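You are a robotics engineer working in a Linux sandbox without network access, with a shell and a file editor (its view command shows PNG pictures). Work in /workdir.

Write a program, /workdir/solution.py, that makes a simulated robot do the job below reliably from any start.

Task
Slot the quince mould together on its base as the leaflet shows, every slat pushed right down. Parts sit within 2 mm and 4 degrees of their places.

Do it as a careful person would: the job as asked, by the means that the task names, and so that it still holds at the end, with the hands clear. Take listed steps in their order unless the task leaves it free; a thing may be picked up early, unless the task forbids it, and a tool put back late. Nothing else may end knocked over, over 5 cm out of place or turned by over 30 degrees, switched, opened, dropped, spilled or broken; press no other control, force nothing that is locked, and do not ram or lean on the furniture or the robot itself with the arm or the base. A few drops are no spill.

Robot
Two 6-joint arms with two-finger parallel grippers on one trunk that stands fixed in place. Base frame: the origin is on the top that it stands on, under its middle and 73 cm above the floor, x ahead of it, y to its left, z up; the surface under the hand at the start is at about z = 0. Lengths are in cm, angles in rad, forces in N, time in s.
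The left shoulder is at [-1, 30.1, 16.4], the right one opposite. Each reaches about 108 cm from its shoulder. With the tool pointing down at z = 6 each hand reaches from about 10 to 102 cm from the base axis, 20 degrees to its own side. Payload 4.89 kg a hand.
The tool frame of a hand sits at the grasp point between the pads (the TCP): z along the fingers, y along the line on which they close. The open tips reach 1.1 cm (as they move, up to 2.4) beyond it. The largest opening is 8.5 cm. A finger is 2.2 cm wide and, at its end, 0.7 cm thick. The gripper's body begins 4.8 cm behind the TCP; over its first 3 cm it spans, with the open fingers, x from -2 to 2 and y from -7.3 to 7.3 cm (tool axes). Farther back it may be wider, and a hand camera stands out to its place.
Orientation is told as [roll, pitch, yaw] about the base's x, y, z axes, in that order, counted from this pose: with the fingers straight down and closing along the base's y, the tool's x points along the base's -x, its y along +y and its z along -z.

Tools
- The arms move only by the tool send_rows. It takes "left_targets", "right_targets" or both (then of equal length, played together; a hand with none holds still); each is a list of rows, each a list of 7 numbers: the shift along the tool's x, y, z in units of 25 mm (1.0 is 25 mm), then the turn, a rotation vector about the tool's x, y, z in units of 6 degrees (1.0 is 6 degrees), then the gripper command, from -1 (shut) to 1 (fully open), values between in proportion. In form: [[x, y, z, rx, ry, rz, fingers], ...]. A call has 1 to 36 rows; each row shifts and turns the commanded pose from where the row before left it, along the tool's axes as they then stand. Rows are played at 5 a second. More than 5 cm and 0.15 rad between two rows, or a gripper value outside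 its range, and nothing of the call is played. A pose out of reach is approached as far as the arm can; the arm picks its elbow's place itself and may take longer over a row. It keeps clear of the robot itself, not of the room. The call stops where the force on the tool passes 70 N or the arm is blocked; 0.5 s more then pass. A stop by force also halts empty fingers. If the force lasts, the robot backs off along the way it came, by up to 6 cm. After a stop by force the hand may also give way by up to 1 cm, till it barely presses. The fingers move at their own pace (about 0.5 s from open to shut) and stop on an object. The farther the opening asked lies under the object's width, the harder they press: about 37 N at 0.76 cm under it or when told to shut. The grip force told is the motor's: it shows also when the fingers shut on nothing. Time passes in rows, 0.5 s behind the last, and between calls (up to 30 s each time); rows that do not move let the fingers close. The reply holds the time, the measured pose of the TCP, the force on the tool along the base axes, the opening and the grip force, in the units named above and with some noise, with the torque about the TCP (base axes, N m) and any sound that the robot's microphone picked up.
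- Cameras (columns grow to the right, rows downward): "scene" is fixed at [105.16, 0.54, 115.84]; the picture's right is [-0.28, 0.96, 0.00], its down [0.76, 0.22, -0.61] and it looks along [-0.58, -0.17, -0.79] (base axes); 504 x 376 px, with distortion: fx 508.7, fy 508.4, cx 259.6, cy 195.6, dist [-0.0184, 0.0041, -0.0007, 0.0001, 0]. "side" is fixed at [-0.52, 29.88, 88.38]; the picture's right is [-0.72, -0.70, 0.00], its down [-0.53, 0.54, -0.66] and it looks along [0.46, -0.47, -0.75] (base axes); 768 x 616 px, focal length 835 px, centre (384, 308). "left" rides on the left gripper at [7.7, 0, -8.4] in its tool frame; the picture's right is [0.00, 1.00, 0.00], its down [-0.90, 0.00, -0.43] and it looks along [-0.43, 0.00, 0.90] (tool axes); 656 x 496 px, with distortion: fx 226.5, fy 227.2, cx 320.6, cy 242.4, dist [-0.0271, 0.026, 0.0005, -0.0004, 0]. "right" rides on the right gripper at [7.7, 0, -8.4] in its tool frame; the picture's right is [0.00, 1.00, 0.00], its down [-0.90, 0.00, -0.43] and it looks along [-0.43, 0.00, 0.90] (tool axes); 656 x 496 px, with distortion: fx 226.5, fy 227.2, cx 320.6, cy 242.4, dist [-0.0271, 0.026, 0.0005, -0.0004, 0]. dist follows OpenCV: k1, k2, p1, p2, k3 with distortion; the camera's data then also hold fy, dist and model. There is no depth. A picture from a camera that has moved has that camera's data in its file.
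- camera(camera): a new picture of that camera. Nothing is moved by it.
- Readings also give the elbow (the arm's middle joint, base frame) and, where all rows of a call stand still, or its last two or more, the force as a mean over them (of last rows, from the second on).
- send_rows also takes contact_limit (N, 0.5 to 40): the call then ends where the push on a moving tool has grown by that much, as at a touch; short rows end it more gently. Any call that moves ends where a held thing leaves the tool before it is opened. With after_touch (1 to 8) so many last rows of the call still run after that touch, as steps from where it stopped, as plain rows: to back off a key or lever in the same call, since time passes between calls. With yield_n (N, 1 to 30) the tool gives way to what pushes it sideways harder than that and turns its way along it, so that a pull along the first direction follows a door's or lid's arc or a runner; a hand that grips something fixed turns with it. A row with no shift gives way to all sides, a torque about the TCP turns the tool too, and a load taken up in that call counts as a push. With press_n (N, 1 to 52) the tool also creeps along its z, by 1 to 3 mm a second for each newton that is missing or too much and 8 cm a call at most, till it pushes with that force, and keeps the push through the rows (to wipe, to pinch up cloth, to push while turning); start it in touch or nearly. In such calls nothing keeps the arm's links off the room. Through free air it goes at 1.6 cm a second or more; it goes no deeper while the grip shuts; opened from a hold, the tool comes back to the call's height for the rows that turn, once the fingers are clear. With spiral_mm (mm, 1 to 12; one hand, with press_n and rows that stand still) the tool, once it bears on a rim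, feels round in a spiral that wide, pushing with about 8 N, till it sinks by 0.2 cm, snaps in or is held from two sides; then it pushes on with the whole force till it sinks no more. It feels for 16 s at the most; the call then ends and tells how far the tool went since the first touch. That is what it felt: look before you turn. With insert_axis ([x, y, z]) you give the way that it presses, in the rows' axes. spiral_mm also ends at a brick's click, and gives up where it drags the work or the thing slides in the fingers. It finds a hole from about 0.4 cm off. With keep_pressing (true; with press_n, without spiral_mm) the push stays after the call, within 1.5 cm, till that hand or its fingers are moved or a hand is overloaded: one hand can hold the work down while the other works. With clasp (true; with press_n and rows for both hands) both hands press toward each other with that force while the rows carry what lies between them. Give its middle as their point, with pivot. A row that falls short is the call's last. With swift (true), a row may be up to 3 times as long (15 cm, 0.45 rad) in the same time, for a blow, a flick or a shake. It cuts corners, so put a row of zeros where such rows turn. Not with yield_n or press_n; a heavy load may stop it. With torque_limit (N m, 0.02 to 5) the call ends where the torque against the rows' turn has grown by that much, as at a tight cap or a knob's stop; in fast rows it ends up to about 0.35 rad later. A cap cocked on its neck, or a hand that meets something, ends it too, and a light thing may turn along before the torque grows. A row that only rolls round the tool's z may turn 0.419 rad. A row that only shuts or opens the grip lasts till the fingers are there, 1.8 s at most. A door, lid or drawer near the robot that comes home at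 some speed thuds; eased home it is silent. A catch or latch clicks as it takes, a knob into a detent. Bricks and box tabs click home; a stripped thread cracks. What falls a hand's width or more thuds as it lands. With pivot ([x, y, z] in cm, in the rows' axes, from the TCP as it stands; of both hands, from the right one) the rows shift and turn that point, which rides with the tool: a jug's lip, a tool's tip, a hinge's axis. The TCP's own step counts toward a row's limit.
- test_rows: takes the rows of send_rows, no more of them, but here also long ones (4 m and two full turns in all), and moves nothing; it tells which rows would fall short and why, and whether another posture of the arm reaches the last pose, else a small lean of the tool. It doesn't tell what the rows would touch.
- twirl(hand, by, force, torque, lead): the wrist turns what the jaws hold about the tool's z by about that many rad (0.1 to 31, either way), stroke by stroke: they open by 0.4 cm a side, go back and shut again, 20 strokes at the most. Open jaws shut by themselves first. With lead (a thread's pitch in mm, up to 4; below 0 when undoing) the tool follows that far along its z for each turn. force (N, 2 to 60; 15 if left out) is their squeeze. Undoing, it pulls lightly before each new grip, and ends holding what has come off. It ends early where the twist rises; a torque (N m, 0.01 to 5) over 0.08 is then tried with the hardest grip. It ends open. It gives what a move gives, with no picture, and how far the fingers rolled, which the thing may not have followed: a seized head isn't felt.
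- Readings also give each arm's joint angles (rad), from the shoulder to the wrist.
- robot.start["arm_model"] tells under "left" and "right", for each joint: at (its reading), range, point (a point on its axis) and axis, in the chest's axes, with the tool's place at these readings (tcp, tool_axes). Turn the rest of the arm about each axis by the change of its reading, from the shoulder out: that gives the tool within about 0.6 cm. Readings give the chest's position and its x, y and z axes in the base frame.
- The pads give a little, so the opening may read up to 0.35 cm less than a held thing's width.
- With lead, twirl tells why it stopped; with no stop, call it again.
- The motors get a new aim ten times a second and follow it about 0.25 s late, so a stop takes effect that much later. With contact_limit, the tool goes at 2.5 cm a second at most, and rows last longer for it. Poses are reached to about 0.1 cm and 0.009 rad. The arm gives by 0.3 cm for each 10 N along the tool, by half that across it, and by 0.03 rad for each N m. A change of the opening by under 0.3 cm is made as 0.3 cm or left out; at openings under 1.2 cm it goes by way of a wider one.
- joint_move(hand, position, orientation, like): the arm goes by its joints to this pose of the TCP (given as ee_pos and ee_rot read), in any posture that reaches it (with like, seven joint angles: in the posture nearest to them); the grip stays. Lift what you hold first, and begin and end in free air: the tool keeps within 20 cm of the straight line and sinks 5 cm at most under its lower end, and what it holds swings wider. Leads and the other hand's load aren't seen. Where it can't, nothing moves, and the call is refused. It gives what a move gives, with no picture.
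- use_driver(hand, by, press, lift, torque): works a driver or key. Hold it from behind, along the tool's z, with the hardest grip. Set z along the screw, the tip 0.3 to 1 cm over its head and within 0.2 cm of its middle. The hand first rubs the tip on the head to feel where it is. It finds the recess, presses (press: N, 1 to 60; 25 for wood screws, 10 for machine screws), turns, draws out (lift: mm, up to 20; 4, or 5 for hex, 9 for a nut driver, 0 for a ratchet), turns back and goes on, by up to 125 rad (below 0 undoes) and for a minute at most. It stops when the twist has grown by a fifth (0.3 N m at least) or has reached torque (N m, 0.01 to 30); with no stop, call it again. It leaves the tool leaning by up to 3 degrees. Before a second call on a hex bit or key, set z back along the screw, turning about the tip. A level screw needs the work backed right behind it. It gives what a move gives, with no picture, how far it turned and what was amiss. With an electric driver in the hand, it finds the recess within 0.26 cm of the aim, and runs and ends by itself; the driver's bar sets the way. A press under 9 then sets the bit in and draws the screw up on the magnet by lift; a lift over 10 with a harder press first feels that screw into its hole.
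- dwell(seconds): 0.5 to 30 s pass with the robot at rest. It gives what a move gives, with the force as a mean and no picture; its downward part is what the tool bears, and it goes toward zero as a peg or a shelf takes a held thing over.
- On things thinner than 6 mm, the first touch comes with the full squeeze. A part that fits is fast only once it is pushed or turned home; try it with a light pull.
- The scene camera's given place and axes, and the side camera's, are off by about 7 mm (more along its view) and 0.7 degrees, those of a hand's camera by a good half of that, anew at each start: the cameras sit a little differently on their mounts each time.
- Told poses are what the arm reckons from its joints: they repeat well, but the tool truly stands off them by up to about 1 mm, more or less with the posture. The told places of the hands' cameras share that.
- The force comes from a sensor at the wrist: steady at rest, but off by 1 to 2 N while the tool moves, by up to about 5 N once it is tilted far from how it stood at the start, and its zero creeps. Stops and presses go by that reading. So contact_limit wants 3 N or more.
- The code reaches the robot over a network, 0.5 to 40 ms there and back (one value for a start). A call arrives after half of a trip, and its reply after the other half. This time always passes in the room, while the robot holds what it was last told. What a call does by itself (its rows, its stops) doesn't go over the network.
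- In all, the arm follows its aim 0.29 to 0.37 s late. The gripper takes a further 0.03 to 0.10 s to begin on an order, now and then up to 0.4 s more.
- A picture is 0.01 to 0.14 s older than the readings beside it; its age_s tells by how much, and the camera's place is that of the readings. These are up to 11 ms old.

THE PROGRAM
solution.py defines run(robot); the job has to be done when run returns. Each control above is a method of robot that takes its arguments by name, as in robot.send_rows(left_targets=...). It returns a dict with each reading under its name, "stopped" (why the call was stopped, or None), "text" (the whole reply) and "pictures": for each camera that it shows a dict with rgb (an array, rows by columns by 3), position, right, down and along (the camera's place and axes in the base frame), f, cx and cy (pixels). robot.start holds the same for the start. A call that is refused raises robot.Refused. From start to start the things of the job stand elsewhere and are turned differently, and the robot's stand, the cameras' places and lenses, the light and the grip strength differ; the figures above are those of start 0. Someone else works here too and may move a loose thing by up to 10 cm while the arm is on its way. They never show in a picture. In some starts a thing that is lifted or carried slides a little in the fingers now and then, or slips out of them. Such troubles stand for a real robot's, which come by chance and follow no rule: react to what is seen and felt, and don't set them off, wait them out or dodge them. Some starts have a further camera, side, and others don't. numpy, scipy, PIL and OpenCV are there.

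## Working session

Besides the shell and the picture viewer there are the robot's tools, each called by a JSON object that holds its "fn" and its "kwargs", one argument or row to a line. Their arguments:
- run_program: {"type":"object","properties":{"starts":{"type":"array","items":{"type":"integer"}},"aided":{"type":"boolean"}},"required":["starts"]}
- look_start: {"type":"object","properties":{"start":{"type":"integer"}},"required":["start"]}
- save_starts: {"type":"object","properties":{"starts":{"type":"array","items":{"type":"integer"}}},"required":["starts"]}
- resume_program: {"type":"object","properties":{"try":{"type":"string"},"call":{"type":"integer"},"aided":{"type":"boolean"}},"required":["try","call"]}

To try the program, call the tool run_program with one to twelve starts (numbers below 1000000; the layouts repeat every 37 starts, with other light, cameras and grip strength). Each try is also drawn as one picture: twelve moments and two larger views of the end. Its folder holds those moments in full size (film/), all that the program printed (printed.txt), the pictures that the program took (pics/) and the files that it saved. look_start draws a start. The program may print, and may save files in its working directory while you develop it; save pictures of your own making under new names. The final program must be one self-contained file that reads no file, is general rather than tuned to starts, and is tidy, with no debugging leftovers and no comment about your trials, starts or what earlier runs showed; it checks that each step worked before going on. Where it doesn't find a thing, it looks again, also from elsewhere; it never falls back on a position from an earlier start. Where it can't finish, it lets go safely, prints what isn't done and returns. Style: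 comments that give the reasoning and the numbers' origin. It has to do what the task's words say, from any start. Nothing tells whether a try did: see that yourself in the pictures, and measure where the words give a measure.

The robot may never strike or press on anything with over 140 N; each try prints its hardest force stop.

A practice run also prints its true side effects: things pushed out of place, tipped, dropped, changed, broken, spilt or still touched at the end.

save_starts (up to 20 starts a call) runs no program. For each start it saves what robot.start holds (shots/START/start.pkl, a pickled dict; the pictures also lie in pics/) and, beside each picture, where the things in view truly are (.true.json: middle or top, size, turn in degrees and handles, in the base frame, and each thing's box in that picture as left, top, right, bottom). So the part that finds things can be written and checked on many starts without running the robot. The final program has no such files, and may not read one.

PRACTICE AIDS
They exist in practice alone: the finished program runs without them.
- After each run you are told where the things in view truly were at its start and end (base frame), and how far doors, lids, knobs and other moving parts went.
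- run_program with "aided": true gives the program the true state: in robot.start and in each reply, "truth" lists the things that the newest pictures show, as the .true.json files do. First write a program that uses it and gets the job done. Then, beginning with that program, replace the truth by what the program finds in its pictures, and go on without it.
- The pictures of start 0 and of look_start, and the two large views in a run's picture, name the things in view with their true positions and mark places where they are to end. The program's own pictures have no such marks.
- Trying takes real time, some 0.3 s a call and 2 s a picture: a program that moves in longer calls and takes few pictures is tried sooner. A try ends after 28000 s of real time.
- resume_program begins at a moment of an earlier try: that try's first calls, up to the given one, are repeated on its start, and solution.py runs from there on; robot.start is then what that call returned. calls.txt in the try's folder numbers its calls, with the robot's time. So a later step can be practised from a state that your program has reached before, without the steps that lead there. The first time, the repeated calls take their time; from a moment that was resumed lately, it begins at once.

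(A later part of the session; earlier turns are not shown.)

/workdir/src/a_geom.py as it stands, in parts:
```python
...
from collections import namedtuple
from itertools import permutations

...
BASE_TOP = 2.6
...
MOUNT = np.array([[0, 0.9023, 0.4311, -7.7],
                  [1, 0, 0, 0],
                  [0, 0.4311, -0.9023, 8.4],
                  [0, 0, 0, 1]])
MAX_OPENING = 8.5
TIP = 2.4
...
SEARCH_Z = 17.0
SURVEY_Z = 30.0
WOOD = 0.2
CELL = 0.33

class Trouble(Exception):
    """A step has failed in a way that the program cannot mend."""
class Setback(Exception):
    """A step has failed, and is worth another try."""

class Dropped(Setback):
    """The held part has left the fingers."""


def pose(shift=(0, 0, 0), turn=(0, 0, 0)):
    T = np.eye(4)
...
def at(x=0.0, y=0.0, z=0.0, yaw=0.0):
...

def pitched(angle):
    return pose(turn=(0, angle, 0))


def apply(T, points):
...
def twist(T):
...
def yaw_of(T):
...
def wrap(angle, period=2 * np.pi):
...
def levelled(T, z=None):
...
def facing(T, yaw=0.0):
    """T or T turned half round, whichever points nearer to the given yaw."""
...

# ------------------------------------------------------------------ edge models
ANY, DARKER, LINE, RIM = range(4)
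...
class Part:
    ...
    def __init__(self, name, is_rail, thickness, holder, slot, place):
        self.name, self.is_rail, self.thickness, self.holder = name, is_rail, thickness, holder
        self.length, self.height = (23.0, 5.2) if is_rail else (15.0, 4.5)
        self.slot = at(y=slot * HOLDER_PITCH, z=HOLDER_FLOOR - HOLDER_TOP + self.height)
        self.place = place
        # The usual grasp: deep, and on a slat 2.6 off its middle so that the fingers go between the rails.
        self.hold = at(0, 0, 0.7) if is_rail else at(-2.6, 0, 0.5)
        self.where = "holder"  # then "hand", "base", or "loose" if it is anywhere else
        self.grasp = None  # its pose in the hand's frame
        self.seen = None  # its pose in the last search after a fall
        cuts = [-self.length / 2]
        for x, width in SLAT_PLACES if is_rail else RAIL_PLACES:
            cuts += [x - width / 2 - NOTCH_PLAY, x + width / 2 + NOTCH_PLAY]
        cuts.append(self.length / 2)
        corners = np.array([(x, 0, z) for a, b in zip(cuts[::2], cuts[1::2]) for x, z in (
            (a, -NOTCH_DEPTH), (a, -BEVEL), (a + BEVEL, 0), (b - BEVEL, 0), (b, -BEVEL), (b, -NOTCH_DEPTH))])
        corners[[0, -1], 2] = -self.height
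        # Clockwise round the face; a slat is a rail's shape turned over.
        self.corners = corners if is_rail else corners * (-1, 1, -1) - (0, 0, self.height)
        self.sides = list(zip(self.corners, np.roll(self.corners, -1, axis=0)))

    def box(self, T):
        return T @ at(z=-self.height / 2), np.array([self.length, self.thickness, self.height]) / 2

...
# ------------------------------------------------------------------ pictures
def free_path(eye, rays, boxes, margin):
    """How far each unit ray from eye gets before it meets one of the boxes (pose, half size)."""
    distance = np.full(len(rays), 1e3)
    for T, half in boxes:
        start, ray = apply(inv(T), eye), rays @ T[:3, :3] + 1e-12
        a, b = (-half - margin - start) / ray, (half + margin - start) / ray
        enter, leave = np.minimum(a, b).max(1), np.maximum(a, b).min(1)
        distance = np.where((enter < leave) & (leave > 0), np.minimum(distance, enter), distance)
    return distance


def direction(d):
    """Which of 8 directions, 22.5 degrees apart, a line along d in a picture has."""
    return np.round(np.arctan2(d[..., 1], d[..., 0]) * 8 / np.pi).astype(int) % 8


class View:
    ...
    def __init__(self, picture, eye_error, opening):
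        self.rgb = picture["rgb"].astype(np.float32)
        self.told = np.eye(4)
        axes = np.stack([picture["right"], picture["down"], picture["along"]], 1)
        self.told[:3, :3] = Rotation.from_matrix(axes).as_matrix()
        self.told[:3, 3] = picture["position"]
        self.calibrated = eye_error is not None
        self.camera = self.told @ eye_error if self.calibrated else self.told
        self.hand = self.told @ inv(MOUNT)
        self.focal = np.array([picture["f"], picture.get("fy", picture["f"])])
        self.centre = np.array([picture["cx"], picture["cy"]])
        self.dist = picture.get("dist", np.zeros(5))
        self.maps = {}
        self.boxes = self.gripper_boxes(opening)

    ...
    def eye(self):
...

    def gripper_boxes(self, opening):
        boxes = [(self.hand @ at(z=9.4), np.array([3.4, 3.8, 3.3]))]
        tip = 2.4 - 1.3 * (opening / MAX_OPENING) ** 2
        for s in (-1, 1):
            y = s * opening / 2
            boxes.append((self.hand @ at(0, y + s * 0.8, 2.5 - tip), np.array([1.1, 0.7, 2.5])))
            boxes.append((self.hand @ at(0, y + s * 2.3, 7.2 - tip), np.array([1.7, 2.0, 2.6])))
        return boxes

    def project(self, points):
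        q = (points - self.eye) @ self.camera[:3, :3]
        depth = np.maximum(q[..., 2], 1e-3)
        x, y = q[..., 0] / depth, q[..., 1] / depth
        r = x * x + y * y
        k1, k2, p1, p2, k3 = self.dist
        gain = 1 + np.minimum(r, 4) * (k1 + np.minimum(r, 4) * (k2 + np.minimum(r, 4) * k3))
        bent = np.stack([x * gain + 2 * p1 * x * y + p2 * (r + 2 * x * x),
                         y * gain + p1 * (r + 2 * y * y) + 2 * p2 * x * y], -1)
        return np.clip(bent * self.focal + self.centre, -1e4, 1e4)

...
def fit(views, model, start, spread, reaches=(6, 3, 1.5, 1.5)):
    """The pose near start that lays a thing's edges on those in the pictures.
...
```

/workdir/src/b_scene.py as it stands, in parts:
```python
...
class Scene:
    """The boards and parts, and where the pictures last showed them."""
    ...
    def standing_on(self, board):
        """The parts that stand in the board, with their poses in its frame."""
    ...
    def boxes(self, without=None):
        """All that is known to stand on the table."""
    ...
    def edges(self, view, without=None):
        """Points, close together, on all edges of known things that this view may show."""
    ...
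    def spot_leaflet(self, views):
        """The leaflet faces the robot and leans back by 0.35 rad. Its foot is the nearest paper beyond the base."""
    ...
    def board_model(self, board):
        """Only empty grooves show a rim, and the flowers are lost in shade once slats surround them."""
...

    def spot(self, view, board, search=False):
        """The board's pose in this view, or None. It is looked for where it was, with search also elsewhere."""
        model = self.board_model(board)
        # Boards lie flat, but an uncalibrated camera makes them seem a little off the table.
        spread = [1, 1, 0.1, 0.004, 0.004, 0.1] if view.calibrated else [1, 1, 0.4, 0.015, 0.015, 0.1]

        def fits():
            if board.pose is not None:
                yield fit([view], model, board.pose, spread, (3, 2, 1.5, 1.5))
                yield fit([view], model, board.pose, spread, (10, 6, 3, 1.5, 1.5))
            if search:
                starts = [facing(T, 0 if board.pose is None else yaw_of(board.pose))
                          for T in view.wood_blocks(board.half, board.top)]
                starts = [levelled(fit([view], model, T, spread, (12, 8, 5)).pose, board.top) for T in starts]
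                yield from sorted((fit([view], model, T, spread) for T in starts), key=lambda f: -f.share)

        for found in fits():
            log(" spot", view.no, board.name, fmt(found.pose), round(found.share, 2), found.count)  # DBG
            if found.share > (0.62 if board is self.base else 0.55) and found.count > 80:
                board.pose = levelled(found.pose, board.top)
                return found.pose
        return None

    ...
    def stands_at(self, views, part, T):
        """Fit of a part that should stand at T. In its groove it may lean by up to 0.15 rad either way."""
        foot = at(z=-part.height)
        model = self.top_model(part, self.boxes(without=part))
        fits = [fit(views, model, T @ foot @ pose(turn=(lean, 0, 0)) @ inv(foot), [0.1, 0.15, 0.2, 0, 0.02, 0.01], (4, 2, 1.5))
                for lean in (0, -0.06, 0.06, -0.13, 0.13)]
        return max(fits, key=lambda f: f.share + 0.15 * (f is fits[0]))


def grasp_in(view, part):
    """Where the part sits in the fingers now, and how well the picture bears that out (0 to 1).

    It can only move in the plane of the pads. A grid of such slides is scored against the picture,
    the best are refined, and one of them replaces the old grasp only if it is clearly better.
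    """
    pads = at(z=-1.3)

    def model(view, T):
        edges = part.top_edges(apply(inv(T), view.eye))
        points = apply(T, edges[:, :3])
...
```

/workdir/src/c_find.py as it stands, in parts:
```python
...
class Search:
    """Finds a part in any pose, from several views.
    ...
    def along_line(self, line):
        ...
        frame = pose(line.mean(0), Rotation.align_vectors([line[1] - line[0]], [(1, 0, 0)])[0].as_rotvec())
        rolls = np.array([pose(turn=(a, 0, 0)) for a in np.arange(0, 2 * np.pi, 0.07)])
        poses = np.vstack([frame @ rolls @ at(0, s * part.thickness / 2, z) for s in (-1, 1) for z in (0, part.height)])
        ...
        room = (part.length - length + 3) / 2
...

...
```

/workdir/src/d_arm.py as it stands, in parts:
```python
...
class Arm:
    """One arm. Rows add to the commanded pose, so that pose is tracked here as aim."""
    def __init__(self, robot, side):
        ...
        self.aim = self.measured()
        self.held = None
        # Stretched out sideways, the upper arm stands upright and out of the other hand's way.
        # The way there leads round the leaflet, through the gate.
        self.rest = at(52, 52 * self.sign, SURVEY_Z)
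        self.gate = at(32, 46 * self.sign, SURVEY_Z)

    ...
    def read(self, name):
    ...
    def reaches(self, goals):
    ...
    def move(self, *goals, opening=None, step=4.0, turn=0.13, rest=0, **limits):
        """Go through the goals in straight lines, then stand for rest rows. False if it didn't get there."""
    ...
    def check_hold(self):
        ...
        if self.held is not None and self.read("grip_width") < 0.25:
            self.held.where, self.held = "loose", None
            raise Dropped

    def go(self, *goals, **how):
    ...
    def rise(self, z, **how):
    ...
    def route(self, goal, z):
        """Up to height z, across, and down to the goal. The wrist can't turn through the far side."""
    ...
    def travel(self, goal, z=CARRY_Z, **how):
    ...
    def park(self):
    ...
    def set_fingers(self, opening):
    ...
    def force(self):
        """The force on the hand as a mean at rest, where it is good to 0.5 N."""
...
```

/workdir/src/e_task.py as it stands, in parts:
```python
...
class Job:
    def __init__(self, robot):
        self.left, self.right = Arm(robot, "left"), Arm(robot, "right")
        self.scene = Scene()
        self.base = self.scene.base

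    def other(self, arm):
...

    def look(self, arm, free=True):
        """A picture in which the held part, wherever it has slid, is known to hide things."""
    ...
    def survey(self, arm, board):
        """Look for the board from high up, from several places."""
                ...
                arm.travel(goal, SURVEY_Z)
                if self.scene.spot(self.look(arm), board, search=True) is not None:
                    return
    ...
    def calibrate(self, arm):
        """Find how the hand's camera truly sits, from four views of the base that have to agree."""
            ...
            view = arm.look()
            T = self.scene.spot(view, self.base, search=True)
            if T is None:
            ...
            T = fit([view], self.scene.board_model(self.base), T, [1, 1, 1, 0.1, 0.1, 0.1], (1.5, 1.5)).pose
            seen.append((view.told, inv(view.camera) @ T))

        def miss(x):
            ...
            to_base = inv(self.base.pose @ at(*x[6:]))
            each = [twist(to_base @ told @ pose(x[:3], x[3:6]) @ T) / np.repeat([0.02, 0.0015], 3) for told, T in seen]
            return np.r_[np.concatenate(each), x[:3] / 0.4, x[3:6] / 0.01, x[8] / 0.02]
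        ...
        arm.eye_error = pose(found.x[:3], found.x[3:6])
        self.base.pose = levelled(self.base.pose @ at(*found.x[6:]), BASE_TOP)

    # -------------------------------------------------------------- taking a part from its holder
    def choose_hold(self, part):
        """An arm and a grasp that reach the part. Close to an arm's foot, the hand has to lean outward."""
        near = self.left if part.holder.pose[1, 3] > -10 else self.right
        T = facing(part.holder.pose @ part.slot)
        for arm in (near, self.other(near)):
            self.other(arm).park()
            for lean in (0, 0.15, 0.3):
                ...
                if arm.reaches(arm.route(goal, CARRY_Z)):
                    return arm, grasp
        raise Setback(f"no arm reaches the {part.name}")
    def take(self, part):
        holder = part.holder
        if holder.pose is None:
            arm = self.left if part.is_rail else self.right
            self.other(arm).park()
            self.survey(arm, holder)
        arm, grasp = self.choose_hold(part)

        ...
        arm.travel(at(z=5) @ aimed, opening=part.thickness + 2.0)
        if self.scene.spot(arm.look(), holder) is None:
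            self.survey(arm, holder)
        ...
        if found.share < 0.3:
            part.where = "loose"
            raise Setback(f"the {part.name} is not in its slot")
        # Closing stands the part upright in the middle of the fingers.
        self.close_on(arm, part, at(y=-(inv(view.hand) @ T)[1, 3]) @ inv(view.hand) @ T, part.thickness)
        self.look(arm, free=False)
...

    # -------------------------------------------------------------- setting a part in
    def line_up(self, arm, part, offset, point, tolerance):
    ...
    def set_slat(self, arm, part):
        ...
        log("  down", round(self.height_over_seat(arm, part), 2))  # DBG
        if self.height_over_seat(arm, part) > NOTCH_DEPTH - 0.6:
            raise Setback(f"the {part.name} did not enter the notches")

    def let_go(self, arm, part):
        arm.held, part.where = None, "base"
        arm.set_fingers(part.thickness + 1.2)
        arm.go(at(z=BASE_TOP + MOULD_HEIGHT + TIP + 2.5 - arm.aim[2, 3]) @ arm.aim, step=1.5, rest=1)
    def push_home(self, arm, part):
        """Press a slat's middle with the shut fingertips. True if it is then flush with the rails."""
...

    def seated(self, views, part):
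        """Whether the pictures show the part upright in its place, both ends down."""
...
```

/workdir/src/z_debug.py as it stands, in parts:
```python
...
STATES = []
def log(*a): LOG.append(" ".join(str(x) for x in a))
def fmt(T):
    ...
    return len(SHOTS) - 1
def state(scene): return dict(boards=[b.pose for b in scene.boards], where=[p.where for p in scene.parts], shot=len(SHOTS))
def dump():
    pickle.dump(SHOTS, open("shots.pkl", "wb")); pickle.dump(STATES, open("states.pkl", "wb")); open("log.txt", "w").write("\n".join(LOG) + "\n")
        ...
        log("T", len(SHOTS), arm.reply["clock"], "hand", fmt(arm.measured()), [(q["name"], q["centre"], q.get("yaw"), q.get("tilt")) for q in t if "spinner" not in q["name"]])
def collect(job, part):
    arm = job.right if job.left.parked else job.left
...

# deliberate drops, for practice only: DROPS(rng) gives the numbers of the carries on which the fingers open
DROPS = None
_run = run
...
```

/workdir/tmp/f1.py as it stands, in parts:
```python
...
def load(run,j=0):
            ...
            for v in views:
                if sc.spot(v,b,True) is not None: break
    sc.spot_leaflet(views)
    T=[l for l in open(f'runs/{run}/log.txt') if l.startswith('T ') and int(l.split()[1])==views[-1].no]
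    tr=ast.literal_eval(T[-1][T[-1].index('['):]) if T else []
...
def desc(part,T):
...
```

View /workdir/tmp/a.png

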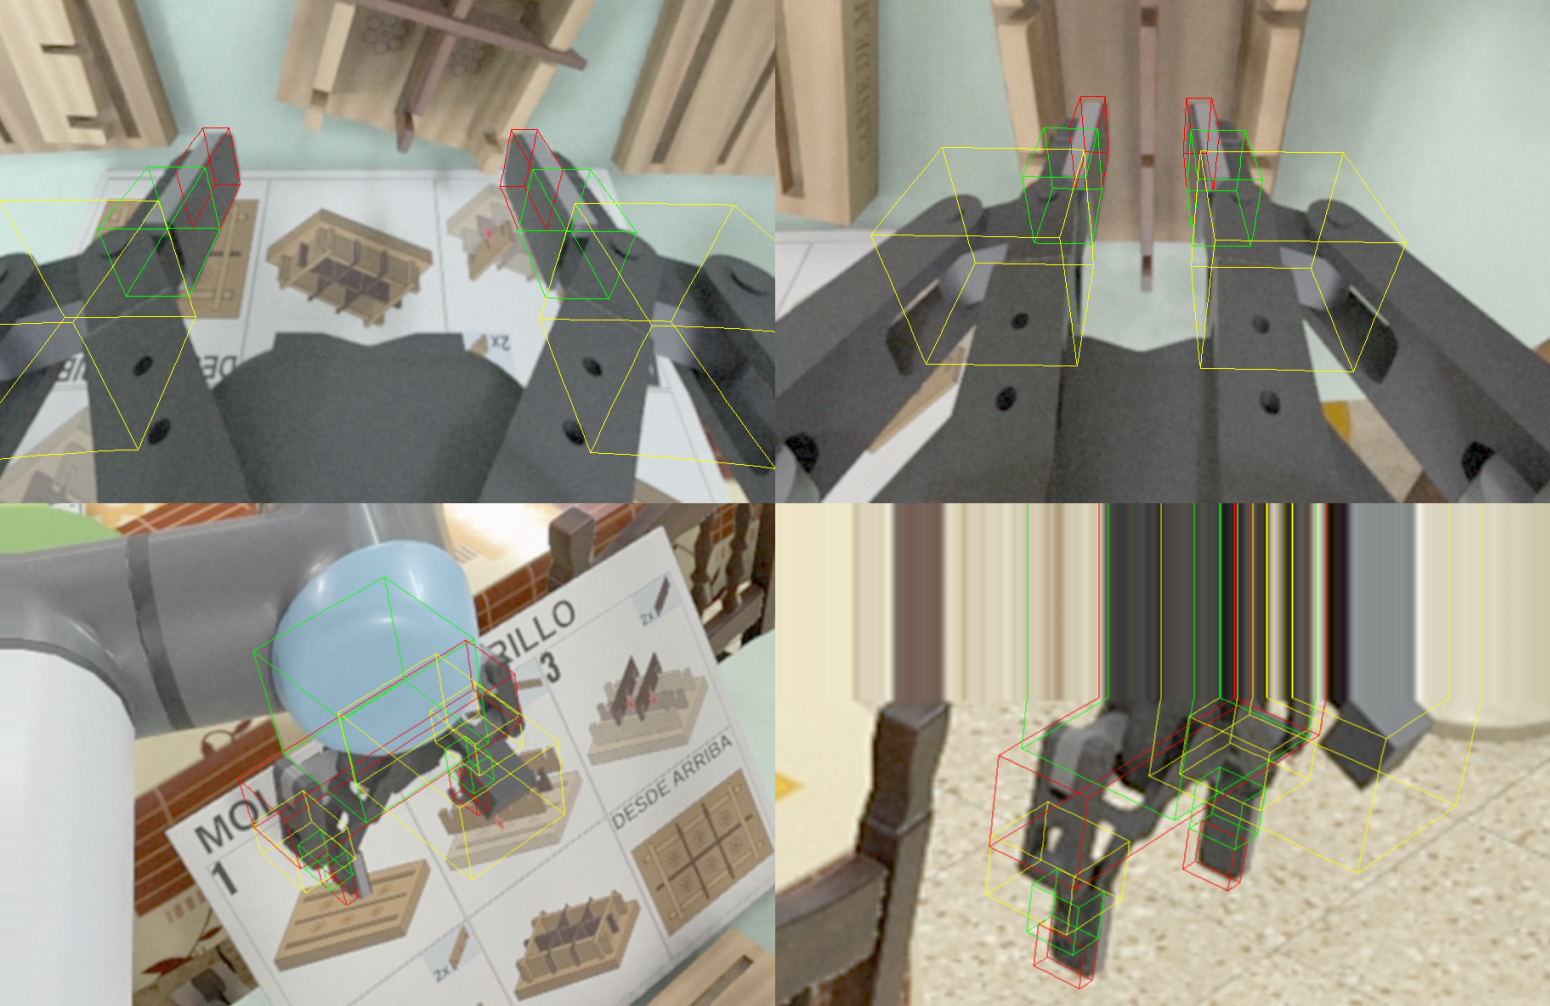

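```bash
cd /workdir && cp -r src tmp/src_v2 && python3 - <<'E'
s=open('/workdir/src/a_geom.py').read()
old=s[s.index("    def gripper_boxes(self, opening):"):s.index("    def project(self")]
s=s.replace(old,"")
s=s.replace("self.boxes = self.gripper_boxes(opening)","self.boxes = carried(self.hand, gripper(opening))")
s=s.replace('''# ------------------------------------------------------------------ edge models''','''# ------------------------------------------------------------------ boxes: (pose, half size)
def box(x, y, z):
    """The box that spans these three ranges."""
    low, high = np.transpose([x, y, z])
    return pose((low + high) / 2), np.abs(high - low) / 2


def carried(T, boxes):
    return [(T @ Q, half) for Q, half in boxes]


def tip_reach(opening):
    """The fingers swing on links 5.72 long, so their tips reach 2.4 beyond the TCP when shut and 1.1 when open."""
    return np.sqrt(5.72 ** 2 - (opening / 2 - 0.55) ** 2) - 3.28


def gripper(opening):
    """Fingers, knuckles and body in the hand's frame, as the hand's own camera shows them."""
    y, z = opening / 2, -tip_reach(opening)
    fingers = [box((-wide, wide), (s * y, s * (y + thick)), (z + low, z + high)) for s in (-1, 1)
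               for wide, thick, low, high in ((1.15, 0.9, 0, 1), (1.15, 1.45, 1, 4.2), (1.9, 3.2, 4.2, 6.2))]
    span = 6.1 + 0.15 * opening
    return fingers + [box((-2, 2), (-span, span), (4.6, 8.2)), box((-3.4, 3.4), (-3.8, 3.8), (6.1, 12.7))]


def whole_hand(opening):
    """The gripper with its camera and the wrist."""
    return gripper(opening) + [box((-10, 0), (-3, 3), (6.8, 12)), box((-6, 6), (-6, 6), (14, 30))]


def clearance(poses, boxes, obstacles):
    """For each pose, the least gap between the boxes that it carries and the obstacles; not above 0 if they meet."""
    gaps = np.full(len(poses), np.inf)
    for (T, own), (Q, other) in product(boxes, obstacles):
        relative = inv(Q) @ poses @ T
        R = relative[:, :3, :3]
        # Two boxes that don't meet are parted along an axis of one of them, or across one axis of each.
        mine = R.transpose(0, 2, 1)
        crossed = np.cross(mine[:, :, None], np.eye(3)).reshape(-1, 9, 3)
        crossed = crossed + (1e-9, 0, 0)
        axes = np.hstack([mine, np.broadcast_to(np.eye(3), R.shape), crossed / norm(crossed, axis=2, keepdims=True)])
        apart = np.abs(axes @ relative[:, :3, 3:])[..., 0] - np.abs(axes @ R) @ own - np.abs(axes) @ other
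        gaps = np.minimum(gaps, apart.max(1))
    return gaps


def free_path(eye, rays, boxes, margin):
    """How far each unit ray from eye gets before it meets one of the boxes."""
    distance = np.full(len(rays), 1e3)
    for T, half in boxes:
        start, ray = apply(inv(T), eye), rays @ T[:3, :3] + 1e-12
        a, b = (-half - margin - start) / ray, (half + margin - start) / ray
        enter, leave = np.minimum(a, b).max(1), np.maximum(a, b).min(1)
        distance = np.where((enter < leave) & (leave > 0), np.minimum(distance, enter), distance)
    return distance


# ------------------------------------------------------------------ edge models''')
old=s[s.rindex("def free_path("):s.index("def direction(")]
s=s.replace(old,"")
s=s.replace("import permutations","import permutations, product")
s=s.replace('''def pitched(angle):''','''def rolled(angle):
    return pose(turn=(angle, 0, 0))


def pitched(angle):''')
s=s.replace('''        self.seen = None  # its pose in the last search after a fall
''','''        self.width = thickness  # what the fingers span in that grasp
        self.ready = True  # whether it can be set in from that grasp
        self.seen = None  # its pose in the last search for a loose part
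        self.near = None  # where to begin that search
''')
s=s.replace('''    def box(self, T):
        return T @ at(z=-self.height''','''    def lose(self, near):
        self.where, self.seen, self.near = "loose", None, near[:2, 3].copy()

    def box(self, T):
        return T @ at(z=-self.height''')
open('/workdir/src/a_geom.py','w').write(s)

s=open('/workdir/src/b_scene.py').read()
s=s.replace('''    def spot(self, view, board, search=False):
        """The board's pose in this view, or None. It is looked for where it was, with search also elsewhere."""
        model = self.board_model(board)
''','''    def spot(self, views, board, search=False):
        """The board's pose in these views, or None. It is looked for where it was, with search also elsewhere."""
        model, view = self.board_model(board), views[0]
''').replace("fit([view], model, board.pose","fit(views, model, board.pose").replace("fit([view], model, T, spread","fit(views, model, T, spread")
s=s.replace("foot @ pose(turn=(lean, 0, 0)) @ inv(foot)","foot @ rolled(lean) @ inv(foot)")
s=s.replace('''

def grasp_in(''','''
    def review(self, views):
        """After a fall: note anew how the boards lie, and how the parts that stand in them lean."""
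        self.spot_leaflet(views)
        for board in self.boards:
            self.spot(views, board)
            for part, T in self.standing_on(board):
                found = self.stands_at(views, part, board.pose @ T)
                part.seen = found.pose if found.share > 0.4 else None


def grasp_in(''')
open('/workdir/src/b_scene.py','w').write(s)

s=open('/workdir/src/c_find.py').read()
s=s.replace("np.array([pose(turn=(a, 0, 0)) for a in","np.array([rolled(a) for a in")
s+='''

# ------------------------------------------------------------------ ways to take up a loose part
Hold = namedtuple("Hold", "grasp width roll ready cost")


def holds(part):
    """All grasps to choose from: by the faces from either long edge, and by the long edges from either face.

    The pads sit between the notches. The cost grows for a shallow or slanting grip, and by about
    1 for each time that the part must change hands before it can be set in.
    """
    usual = -part.hold[0, 3]
    places = (0, -6.2, 6.2, -7.3, 7.3) if part.is_rail else (2.6, -2.6, 3.6, -3.6)
    found = []
    for x, roll, pitch in product(places, (0, 1, -1, 2), (0, 0.3, -0.3, 0.7, -0.7)):
        if roll % 2:
            width, across = part.height, part.thickness
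            depths = across + np.array([1.3, 0.6, 0.1, -0.05, -0.2])
        else:
            width, across = part.thickness, part.height
            depths = part.hold[2, 3] + TIP - np.array([0, 0.7, 1.4])
        ready = roll == 0 and abs(x) == usual and abs(pitch) < 0.5
        if ready:
            cost = 0.4 * (x != usual)
        else:
            cost = 2.5 if roll % 2 == 0 or abs(abs(x) - usual) > 2 ** 9 or (part.is_rail and x == 0) else 1
            cost += 0.4 * (not part.is_rail and x > 0) + 0.03 * abs(x)
        for depth in depths:
            hand = at(x, 0, -part.height / 2) @ rolled(roll * np.pi / 2) @ at(z=across / 2 - depth)
            hand = hand @ pitched(pitch) @ at(z=tip_reach(width))
            found.append(Hold(inv(hand), width, roll, ready, cost + 1.5 * abs(pitch) + 0.4 * (depths[0] - depth)))
    return found


def free_holds(part, T, obstacles):
    """The grasps of the part at T that come from within 50 degrees of above and touch nothing else.

    Each comes with the part's pose as it counts it (its two ends are alike) and the opening to come in with.
    """
    found = []
    for Q, roll in product((T, T @ at(yaw=np.pi)), (0, 1, -1, 2)):
        options = [hold for hold in holds(part) if hold.roll == roll and (Q @ inv(hold.grasp))[2, 2] > 0.64]
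        if not options:
            continue
        hands, width = np.array([Q @ inv(hold.grasp) for hold in options]), options[0].width
        free = clearance(hands, whole_hand(width), obstacles) > 0
        for margin in (0.9, 0.35):
            hand = whole_hand(width + 2 * margin)
            fits = free & np.all([clearance(hands @ at(z=back), hand, obstacles + [part.box(T)]) > 0 for back in (0, 4)], 0)
            found += [(hold._replace(cost=hold.cost + 3 * (1 - H[2, 2]) + 0.9 - margin), Q, width + 2 * margin)
                      for hold, H, ok in zip(options, hands, fits) if ok]
            free &= ~fits
    return found


def drags(part, T, obstacles):
    """Ways to slide the part at T into the open with the shut fingertips: cost, the hand's pose on it, shift."""
    middle, half = part.box(T)
    up = np.argmax(np.abs(middle[2, :3]))
    top = middle[:3, 3] + middle[:3, up] * half[up] * np.sign(middle[2, up])
    found = []
    for heading, distance in product(yaw_of(T) + np.arange(4) * np.pi / 2, (2.5, 5, 7, 9.5)):
        shift = distance * np.array([np.cos(heading), np.sin(heading), 0])
        way = np.array([pose(k * shift) for k in np.linspace(0, 1, 6)])
        # It touches things already, so what counts is that it goes no deeper into any of them.
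        gaps = [np.minimum(clearance(way, [(middle, half)], [thing]), 0) for thing in obstacles]
        if any(gap.min() < gap[0] - 0.2 for gap in gaps):
            continue
        cost = min([hold.cost for hold, _, _ in free_holds(part, way[-1] @ T, obstacles)], default=6) + 0.15 * distance
        for yaw in wrap(yaw_of(T) + np.array([0, np.pi / 2]), np.pi):
            hand = at(*top, yaw) @ at(z=TIP)
            if (clearance(way @ at(z=0.3) @ hand, whole_hand(0), obstacles) > 0.1).all():
                found.append((cost + 0.1 * abs(yaw), hand, shift))
    return found


def meetings(part, giver_sign):
    """Ways to pass the held part on: cost, its pose, and the taker's grasp with the part's pose as that counts it.

    The hands meet in a V, each leaning to its own arm's side, one on the part's faces and one on its edges.
    """
    found = []
    for hold, ends, swing in product(holds(part), (np.eye(4), at(yaw=np.pi)), (0, 0.3, -0.3)):
        giver, taker = inv(part.grasp), ends @ inv(hold.grasp)
        if hold.width == part.width or abs(taker[0, 2]) > 0.01:
            continue
        up, left = giver[:3, 2] + taker[:3, 2], giver_sign * (giver[:3, 2] - taker[:3, 2])
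        T = np.eye(4)
        T[:3, :3] = [axis / norm(axis) for axis in (np.cross(left, up), left, up)]
        T = at(*MEETING, swing) @ T @ at(z=part.height / 2)
        turned = sum(abs(yaw_of(T @ hand)) for hand in (giver, taker))
        found.append((hold.cost + 0.2 * turned, T, hold, T @ ends))
    hand = carried(inv(part.grasp), whole_hand(part.width + 2))
    takers = np.array([inv(T) @ Q @ inv(hold.grasp) for _, T, hold, Q in found])
    free = clearance(takers, whole_hand(found[0][2].width + 3), hand) > 0.5
    return [way for way, ok in zip(found, free) if ok]
'''
s=s.replace("cost = 2.5 if roll % 2 == 0 or abs(abs(x) - usual) > 2 ** 9 or (part.is_rail and x == 0) else 1","cost = 1 if roll % 2 and x != 0 else 2.5")
open('/workdir/src/c_find.py','w').write(s)
s=open('/workdir/src/a_geom.py').read()
s=s.replace("SURVEY_Z = 30.0\n","SURVEY_Z = 30.0\nMEETING = (28.0, 0.0, 25.0)\n")
open('/workdir/src/a_geom.py','w').write(s)

s=open('/workdir/src/d_arm.py').read()
s=s.replace('''            self.held.where, self.held = "loose", None
            raise Dropped
''','''            part, self.held = self.held, None
            part.lose(self.aim)
            raise Setback(f"the {part.name} slipped out of the fingers")
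''')
s=s.replace('''        self.held = None
        # Stretched''','''        self.held = None
        x, y = robot.start["arm_model"][side]["point"][0][:2]
        self.foot = box((x - 8, x + 8), (y - 8, y + 8), (0, 24))
        # Stretched''')
open('/workdir/src/d_arm.py','w').write(s)
s=open('/workdir/src/a_geom.py').read()
s=s.replace('''class Dropped(Setback):
    """The held part has left the fingers."""


''','')
open('/workdir/src/a_geom.py','w').write(s)

s=open('/workdir/src/e_task.py').read()
s=s.replace("spot(view, ","spot([view], ").replace("spot(self.look(arm), board","spot([self.look(arm)], board").replace("spot(arm.look(), holder","spot([arm.look()], holder")
s=s.replace('''        self.left, self.right = Arm(robot, "left"), Arm(robot, "right")
        self.scene = Scene()
        self.base = self.scene.base
''','''        self.left, self.right = self.arms = Arm(robot, "left"), Arm(robot, "right")
        self.scene = Scene()
        self.base = self.scene.base
        self.inspected = True  # nothing has happened to the mould since it was last looked over
        self.chance = np.random.default_rng(0)
''')
s=s.replace('''    def look(self, arm, free=True):''','''    def free_arms(self, y):
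        """The arms that hold nothing, the one on this side first."""
        return [arm for arm in self.arms[::1 if y > -10 else -1] if arm.held is None]

    def obstacles(self, without=None):
        table = box((-50, 150), (-100, 100), (-10, 0))
        return self.scene.boxes(without) + [table, self.left.foot, self.right.foot]

    def look(self, arm, free=True):''')
s=s.replace("            seen.append((view.told, inv(view.camera) @ T))\n","            seen.append((view, inv(view.camera) @ T))\n")
s=s.replace("twist(to_base @ told @ pose(x[:3], x[3:6]) @ T) / np.repeat([0.02, 0.0015], 3) for told, T in seen]","twist(to_base @ view.told @ pose(x[:3], x[3:6]) @ T) / np.repeat([0.02, 0.0015], 3) for view, T in seen]")
s=s.replace('''        self.base.pose = levelled(self.base.pose @ at(*found.x[6:]), BASE_TOP)
''','''        self.base.pose = levelled(self.base.pose @ at(*found.x[6:]), BASE_TOP)
        self.scene.spot_leaflet([view for view, _ in seen])
''')
s=s.replace('''        near = self.left if part.holder.pose[1, 3] > -10 else self.right
        T = facing(part.holder.pose @ part.slot)
        for arm in (near, self.other(near)):
''','''        T = facing(part.holder.pose @ part.slot)
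        for arm in self.free_arms(part.holder.pose[1, 3]):
''')
s=s.replace('''        if holder.pose is None:
            arm = self.left if part.is_rail else self.right
            self.other(arm).park()
            self.survey(arm, holder)
        arm, grasp''','''        arm, grasp''')
s=s.replace('''            part.where = "loose"
            raise Setback(f"the {part.name} is not in its slot")''','''            part.lose(T)
            raise Setback(f"the {part.name} is not in its slot")''')
old=s[s.index("        self.close_on(arm, part, at(y="):s.index("    # -------------------------------------------------------------- setting a part in")]
s=s.replace(old,'''        grasp = at(y=-(inv(view.hand) @ T)[1, 3]) @ inv(view.hand) @ T
        self.close_on(arm, part, Hold(grasp, part.thickness, 0, True, 0))
        self.look(arm, free=False)
        arm.go(at(z=1.6) @ arm.aim, step=0.4)

    def close_on(self, arm, part, hold):
        """The pads give a little, so the opening may read up to 0.35 less than the width between them."""
        before = arm.opening
        if not -0.35 < arm.set_fingers(0) - hold.width < 0.25:
            log("  missed", arm.read("grip_width"), hold.width)  # DBG
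            arm.set_fingers(before)
            if part.where != "hand":
                part.lose(arm.aim)
            raise Setback(f"the fingers missed the {part.name}")
        arm.held, part.where = part, "hand"
        part.grasp, part.width, part.ready = hold.grasp, hold.width, hold.ready

''')
s=s.replace('''NOTCH_DEPTH - 0.6:
''','''NOTCH_DEPTH - 0.6:
            self.inspected = False
''')
s=s.replace('''        arm.held, part.where = None, "base"
''','''        arm.held, part.where, part.seen = None, "base", None
''')
s=s[:s.index("    def seated(self")]+'''    def off_seat(self, part, T):
        """How far the top of the part at T is from its place where it crosses others: along, across and up."""
        seat = facing(self.base.pose @ part.place, yaw_of(T))
        ends = np.array([[-1, 0, 0], [1, 0, 0]]) * (9.3 if part.is_rail else 5.6)
        return np.abs(apply(inv(seat) @ T, ends) - ends).max(0)

    def seated(self, views, part):
        """Whether the pictures show the part upright in its place, both ends down."""
        found = self.scene.stands_at(views, part, self.base.pose @ part.place)
        log("SEATED?", part.name, [v.no for v in views], self.off_seat(part, found.pose), round(found.share, 2), found.count)  # DBG
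        return found.share > 0.4 and (self.off_seat(part, found.pose) < SEAT_TOLERANCE).all()

    def set_in(self, arm, part):
        self.other(arm).park()
        (self.set_rail if part.is_rail else self.set_slat)(arm, part)
        self.let_go(arm, part)
        view = arm.look()
        self.scene.spot([view], self.base)
        if not (self.seated([view], part) if part.is_rail else self.push_home(arm, part)):
            part.lose(self.base.pose @ part.place)
            raise Setback(f"the {part.name} is not in its place")

    # -------------------------------------------------------------- after a fall
    def views_round(self, centre):
        """A free arm, and its pictures of a spot from six sides, with the fingers opened out of the way."""
        for arm in self.free_arms(centre[1]):
            self.other(arm).park()
            views = []
            for dx, dy, yaw in ((-7, -10, 0), (6, -5, 1.4), (-3, -3, 0.7), (-3, 3, -0.7), (6, 5, -1.4), (-7, 10, 0)):
                for back in (0, 5, -5):
                    goal = at(centre[0] + dx - back, centre[1] + dy, SEARCH_Z, yaw) @ at(-MOUNT[0, 3])
                    free = clearance(goal[None], whole_hand(MAX_OPENING), self.obstacles()) > 1
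                    if free and arm.reaches(arm.route(goal, SEARCH_Z)):
                        arm.travel(goal, SEARCH_Z, opening=MAX_OPENING)
                        views.append(arm.look())
                        break
            if len(views) >= 4:
                return arm, views
        return None, []

    def find(self, part):
        """Look for a loose part where it was lost, then round the boards and farther out."""
        centres = [part.near] + [board.pose[:2, 3] + (dx, 0) for dx in (0, -12) for board in (part.holder, self.base)]
        centres += [board.pose[:2, 3] + (0, 16 * np.sign(board.pose[1, 3])) for board in self.scene.boards[1:]]
        best, best_score, part.seen = None, 0.02, None
        for _ in range(len(centres) + 2):
            if not centres:
                break
            centre = centres.pop(0)
            arm, views = self.views_round(centre)
            if not views:
                continue
            state(self, part, views)  # DBG
            self.scene.review(views)
            guesses = [T @ at(z=z) for T in (self.base.pose @ part.place, part.holder.pose @ part.slot) for z in (0, 0.5)]
            T, score = Search(self.scene, views, part).best(guesses)
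            log("FOUND", part.name, [v.no for v in views], fmt(T @ at(z=-part.height / 2)), round(score, 3))  # DBG
            if score > best_score:
                best, best_score = T, score
                if norm(T[:2, 3] - centre) > 11:
                    centres.insert(0, T[:2, 3])
                    continue
            if best_score > 0.045:
                break
        if best is None:
            raise Trouble(f"the {part.name} was not found")
        part.seen, part.near = best, best[:2, 3]
        return best

    def by_cost(self, options, cost):
        """The cheapest first. A little chance in the order keeps a failed way from being tried for ever."""
        return sorted(options, key=lambda option: cost(option) + self.chance.uniform(0, 0.1 * self.setbacks))

    def pick_up(self, part, T):
        """Take the part as it lies, if there is room for the fingers."""
        def cost(option):
            # A hand on the part's edges reaches the meeting unturned if the top edge points to the other arm.
            arm, hold, Q, _ = option
            hand = Q @ inv(hold.grasp)
            return hold.cost + 0.7 * (hold.roll == arm.sign) + 0.15 * abs(yaw_of(hand)) - 0.005 * arm.sign * hand[1, 3]

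        arms = self.free_arms(0)
        options = [(arm, *way) for way in free_holds(part, T, self.obstacles(without=part)) for arm in arms
                   if way[0].ready or len(arms) == 2]
        for arm, hold, Q, opening in self.by_cost(options, cost)[:20]:
            self.other(arm).park()
            goal = Q @ inv(hold.grasp)
            if arm.reaches(arm.route(goal @ at(z=4), SEARCH_Z) + [goal]):
                log("PICK", arm.side, "roll", hold.roll, fmt(inv(hold.grasp)), "at", fmt(goal), opening, round(cost((arm, hold, Q, 0)), 2))  # DBG
                arm.travel(goal @ at(z=4), SEARCH_Z, opening=opening)
                arm.look()
                arm.go(goal, step=0.4, contact_limit=6)
                self.close_on(arm, part, hold)
                arm.go(goal @ at(z=3), step=0.4)
                return True
        return False

    def drag(self, part, T):
        """Slide the part clear of its neighbours. The pads grip wood better than wood does."""
        for _, hand, shift in self.by_cost(drags(part, T, self.obstacles(without=part)), lambda way: way[0])[:10]:
            for arm in self.free_arms(hand[1, 3]):
                self.other(arm).park()
                if arm.reaches(arm.route(hand, SEARCH_Z) + [pose(shift) @ hand]):
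                    log("DRAG", arm.side, fmt(hand), shift)  # DBG
                    arm.travel(at(z=2) @ hand, SEARCH_Z, opening=0)
                    if not arm.move(at(z=-2) @ hand, step=0.2, contact_limit=4):
                        log("  pressing", arm.force(), fmt(arm.aim))  # DBG
                        arm.move(pose(shift) @ arm.aim, step=0.4, contact_limit=12)
                        log("  dragged", arm.force(), fmt(arm.aim))  # DBG
                    arm.go(at(z=5) @ arm.aim, step=1)
                    part.lose(pose(shift) @ T)
                    return
        raise Trouble(f"the {part.name} lies where no hand can get at it")

    def retrieve(self, part):
        T = self.find(part)
        off = self.off_seat(part, T)
        if T[2, 2] > 0.99 and (off < SEAT_TOLERANCE).all():
            part.where = "base"
            return
        self.inspected = False
        locked = part.is_rail and any(slat.where == "base" for slat in self.scene.slats)
        if locked or (not part.is_rail and (off < (0.25, 0.25, 1.5)).all()):
            arm = self.free_arms(T[1, 3])[0]
            self.other(arm).park()
            if self.push_home(arm, part):
                part.where = "base"
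                return
        if locked:
            raise Trouble(f"the {part.name} does not go down")
        if not self.pick_up(part, T):
            self.drag(part, T)

    def hand_over(self, giver, part):
        taker = self.other(giver)
        taker.park()
        for _, T, hold, Q in self.by_cost(meetings(part, giver.sign), lambda way: way[0])[:20]:
            # The part is turned only once it is high above the base, clear of the leaflet.
            offer, goal = T @ inv(part.grasp), Q @ inv(hold.grasp)
            above = pose(offer[:3, 3] - giver.aim[:3, 3]) @ giver.aim
            way = giver.route(above, SEARCH_Z) + [offer]
            if not giver.reaches(way):
                continue
            giver.go(*way, rest=1)
            if not taker.reaches(taker.route(goal @ at(z=9), 0) + [goal]):
                continue
            log("MEET", giver.side, fmt(offer), "taker roll", hold.roll, fmt(inv(hold.grasp)), fmt(goal))  # DBG
            taker.travel(goal @ at(z=9), 0, opening=hold.width + 3)
            giver.look()
            taker.look()
            taker.go(goal, step=0.6, contact_limit=6)
            self.close_on(taker, part, hold)
            log("  both", giver.force(), taker.force())  # DBG
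            giver.held = None
            giver.set_fingers(giver.read("grip_width") + 2)
            giver.go(giver.aim @ at(z=9), step=1.5)
            giver.park()
            return
        raise Trouble(f"the {part.name} could not be passed to the other hand")

    def inspect(self):
        """Look the mould over, since what falls on it may knock a rail aslant."""
        placed = [part for part, _ in self.scene.standing_on(self.base)]
        if placed:
            arm, views = self.views_round(self.base.pose[:2, 3])
            if not views or self.scene.spot(views, self.base, search=True) is None:
                raise Setback("the base was lost from sight")
            for part in [part for part in placed if not self.seated(views, part)]:
                part.lose(self.base.pose @ part.place)
        self.inspected = True

    # -------------------------------------------------------------- the whole job
    def step(self):
        """Do the next thing that is due. False once all is done."""
        todo = [part for part in self.scene.parts if part.where != "base"]
        loose = [part for part in todo if part.where == "loose"]
        holding = {arm.held: arm for arm in self.arms if arm.held is not None}
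        for arm, holder in ((self.right, self.scene.boards[2]), (self.left, self.scene.boards[1])):
            if arm.eye_error is None:
                self.calibrate(arm)
            if holder.pose is None:
                self.survey(arm, holder)
        if any(not part.ready for part in holding):
            part, arm = holding.popitem()
            self.hand_over(arm, part)
        elif loose:
            self.retrieve(loose[-1])
        elif not self.inspected and len(holding) < 2:
            self.inspect()
        elif not todo:
            for arm in self.arms:
                arm.park()
            return False
        elif todo[0] in holding:
            self.set_in(holding[todo[0]], todo[0])
            self.inspected &= len(todo) > 1
        else:
            self.take(todo[0])
        return True

    def back_out(self):
        """Draw the hands back along their fingers, an empty one first in case it is round a held part."""
        for arm in sorted(self.arms, key=lambda arm: arm.held is not None):
            if not arm.parked:
                with suppress(Setback):
                    arm.move(arm.aim @ at(z=6), step=1)

    def put_down(self, arm):
        """Set a held part back in its holder or where it was found, let go of it and draw back."""
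        part = arm.held
        self.other(arm).park()
        if part is not None:
            goal = (facing(part.holder.pose @ part.slot) if part.ready else part.seen) @ inv(part.grasp)
            arm.travel(at(z=3) @ goal)
            arm.move(goal, step=0.3, contact_limit=4)
            arm.held = None
            arm.set_fingers(part.width + 1.5)
            arm.move(arm.aim @ at(z=6), step=1)
        arm.park()

    def run(self):
        for arm in self.arms:
            arm.rise(38, opening=0)
            arm.travel(arm.rest, 38)
        self.setbacks = 0
        for _ in range(80):
            try:
                if not self.step():
                    return
            except Setback as setback:
                log("SETBACK", repr(setback))  # DBG
                self.setbacks += 1
                self.back_out()
                if self.setbacks > 20:
                    raise Trouble(setback) from setback
        raise Trouble("too many tries")


def run(robot):
    job = Job(robot)
    try:
        job.run()
    except Trouble as trouble:
        for arm in job.arms:
            with suppress(Setback):
                job.put_down(arm)
        missing = [part.name for part in job.scene.parts if part.where != "base"]
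        print(f"Not done ({trouble}). Not in place: {', '.join(missing) or 'unknown'}.")
    finally:  # DBG
        dump()  # DBG
'''
open('/workdir/src/e_task.py','w').write(s)
s=open('/workdir/src/a_geom.py').read()
s=s.replace("from itertools","from contextlib import suppress\nfrom itertools").replace("MEETING =","SEAT_TOLERANCE = (0.25, 0.22, 0.35)\nMEETING =")
open('/workdir/src/a_geom.py','w').write(s)
s=open('/workdir/src/z_debug.py').read()
s=s.replace(s[s.index("def state(scene)"):s.index("def dump()")],'''def state(job, part, views):
    sc = job.scene
    STATES.append(dict(boards=[b.pose for b in sc.boards], where=[p.where for p in sc.parts], seen=[p.seen for p in sc.parts], shot=views[0].no, n=len(views), part=sc.parts.index(part)))
''')
s=s.replace(s[s.index("def collect("):s.index("\n# deliberate")],"")
open('/workdir/src/z_debug.py','w').write(s)
s=open('/workdir/tmp/f1.py').read()
s=s.replace("sc.spot(v,b,True)","sc.spot([v],b,True)").replace("    sc.spot_leaflet(views)\n","    sc.boards=[b for b in sc.boards if b.pose is not None]; sc.review(views)\n")
open('/workdir/tmp/f1.py','w').write(s)
E
cat > tmp/p1.py <<'E'
from f1 import *
def one(run):
    sc,views,part,tr=load(run)
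    T,score=Search(sc,views,part).best([B@Q@at(z=h) for B,Q in ((sc.base.pose,part.place),(part.holder.pose,part.slot)) for h in (0,0.5)])
    ob=sc.boxes(part)+[box((-50,150),(-100,100),(-10,0))]+[box((-2,14),(y-8,y+8),(0,24)) for y in(-42,42)]
    t=time.time(); H=sorted(free_holds(part,T,ob),key=lambda h:h[0].cost)
    out=f"{run} {part.name} {desc(part,T)} {score:.3f} | {len(H)} holds {time.time()-t:.1f}s "
    if H:
        h,Q,o=H[0]; out+=f"roll {h.roll} cost {h.cost:.2f} {fmt(inv(h.grasp))} op {o}"
        if not h.ready:
            part.grasp,part.width=h.grasp,h.width; M=sorted(meetings(part,-h.roll if h.roll%2 else 1),key=lambda m:m[0]); out+=f" meet {len(M)} {M[0][0]:.2f} {M[0][2].ready} {fmt(M[0][1]@inv(h.grasp))} {fmt(M[0][3]@inv(M[0][2].grasp))}"
    else:
        t=time.time(); W=sorted(drags(part,T,ob),key=lambda w:w[0]); out+=f" drags {time.time()-t:.0f}s {[(round(w[0],2),w[2].round(1).tolist()[:2]) for w in W[:4]]}"
    return out
import multiprocessing as mp
for l in mp.Pool(2).map(one,sys.argv[1:],1): print(l.replace('_start','_'))
E
python3 build.py && OMP_NUM_THREADS=1 python3 tmp/p1.py $(cd runs; ls -d 012_* 013_*)
```

```text
multiprocessing.pool.RemoteTraceback: 
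"""
Traceback (most recent call last):
  File "/workdir/tmp/p1.py", line 11, in one
    part.grasp,part.width=h.grasp,h.width; M=sorted(meetings(part,-h.roll if h.roll%2 else 1),key=lambda m:m[0]); out+=f" meet {len(M)} {M[0][0]:.2f} {M[0][2].ready} {fmt(M[0][1]@inv(h.grasp))} {fmt(M[0][3]@inv(M[0][2].grasp))}"
                                                                                                                                         ~^^^
IndexError: list index out of range
"""

The above exception was the direct cause of the following exception:

Traceback (most recent call last):
  File "/workdir/tmp/p1.py", line 16, in <module>
    for l in mp.Pool(2).map(one,sys.argv[1:],1): print(l.replace('_start','_'))
             ~~~~~~~~~~~~~~^^^^^^^^^^^^^^^^^^^^
IndexError: list index out of range
```

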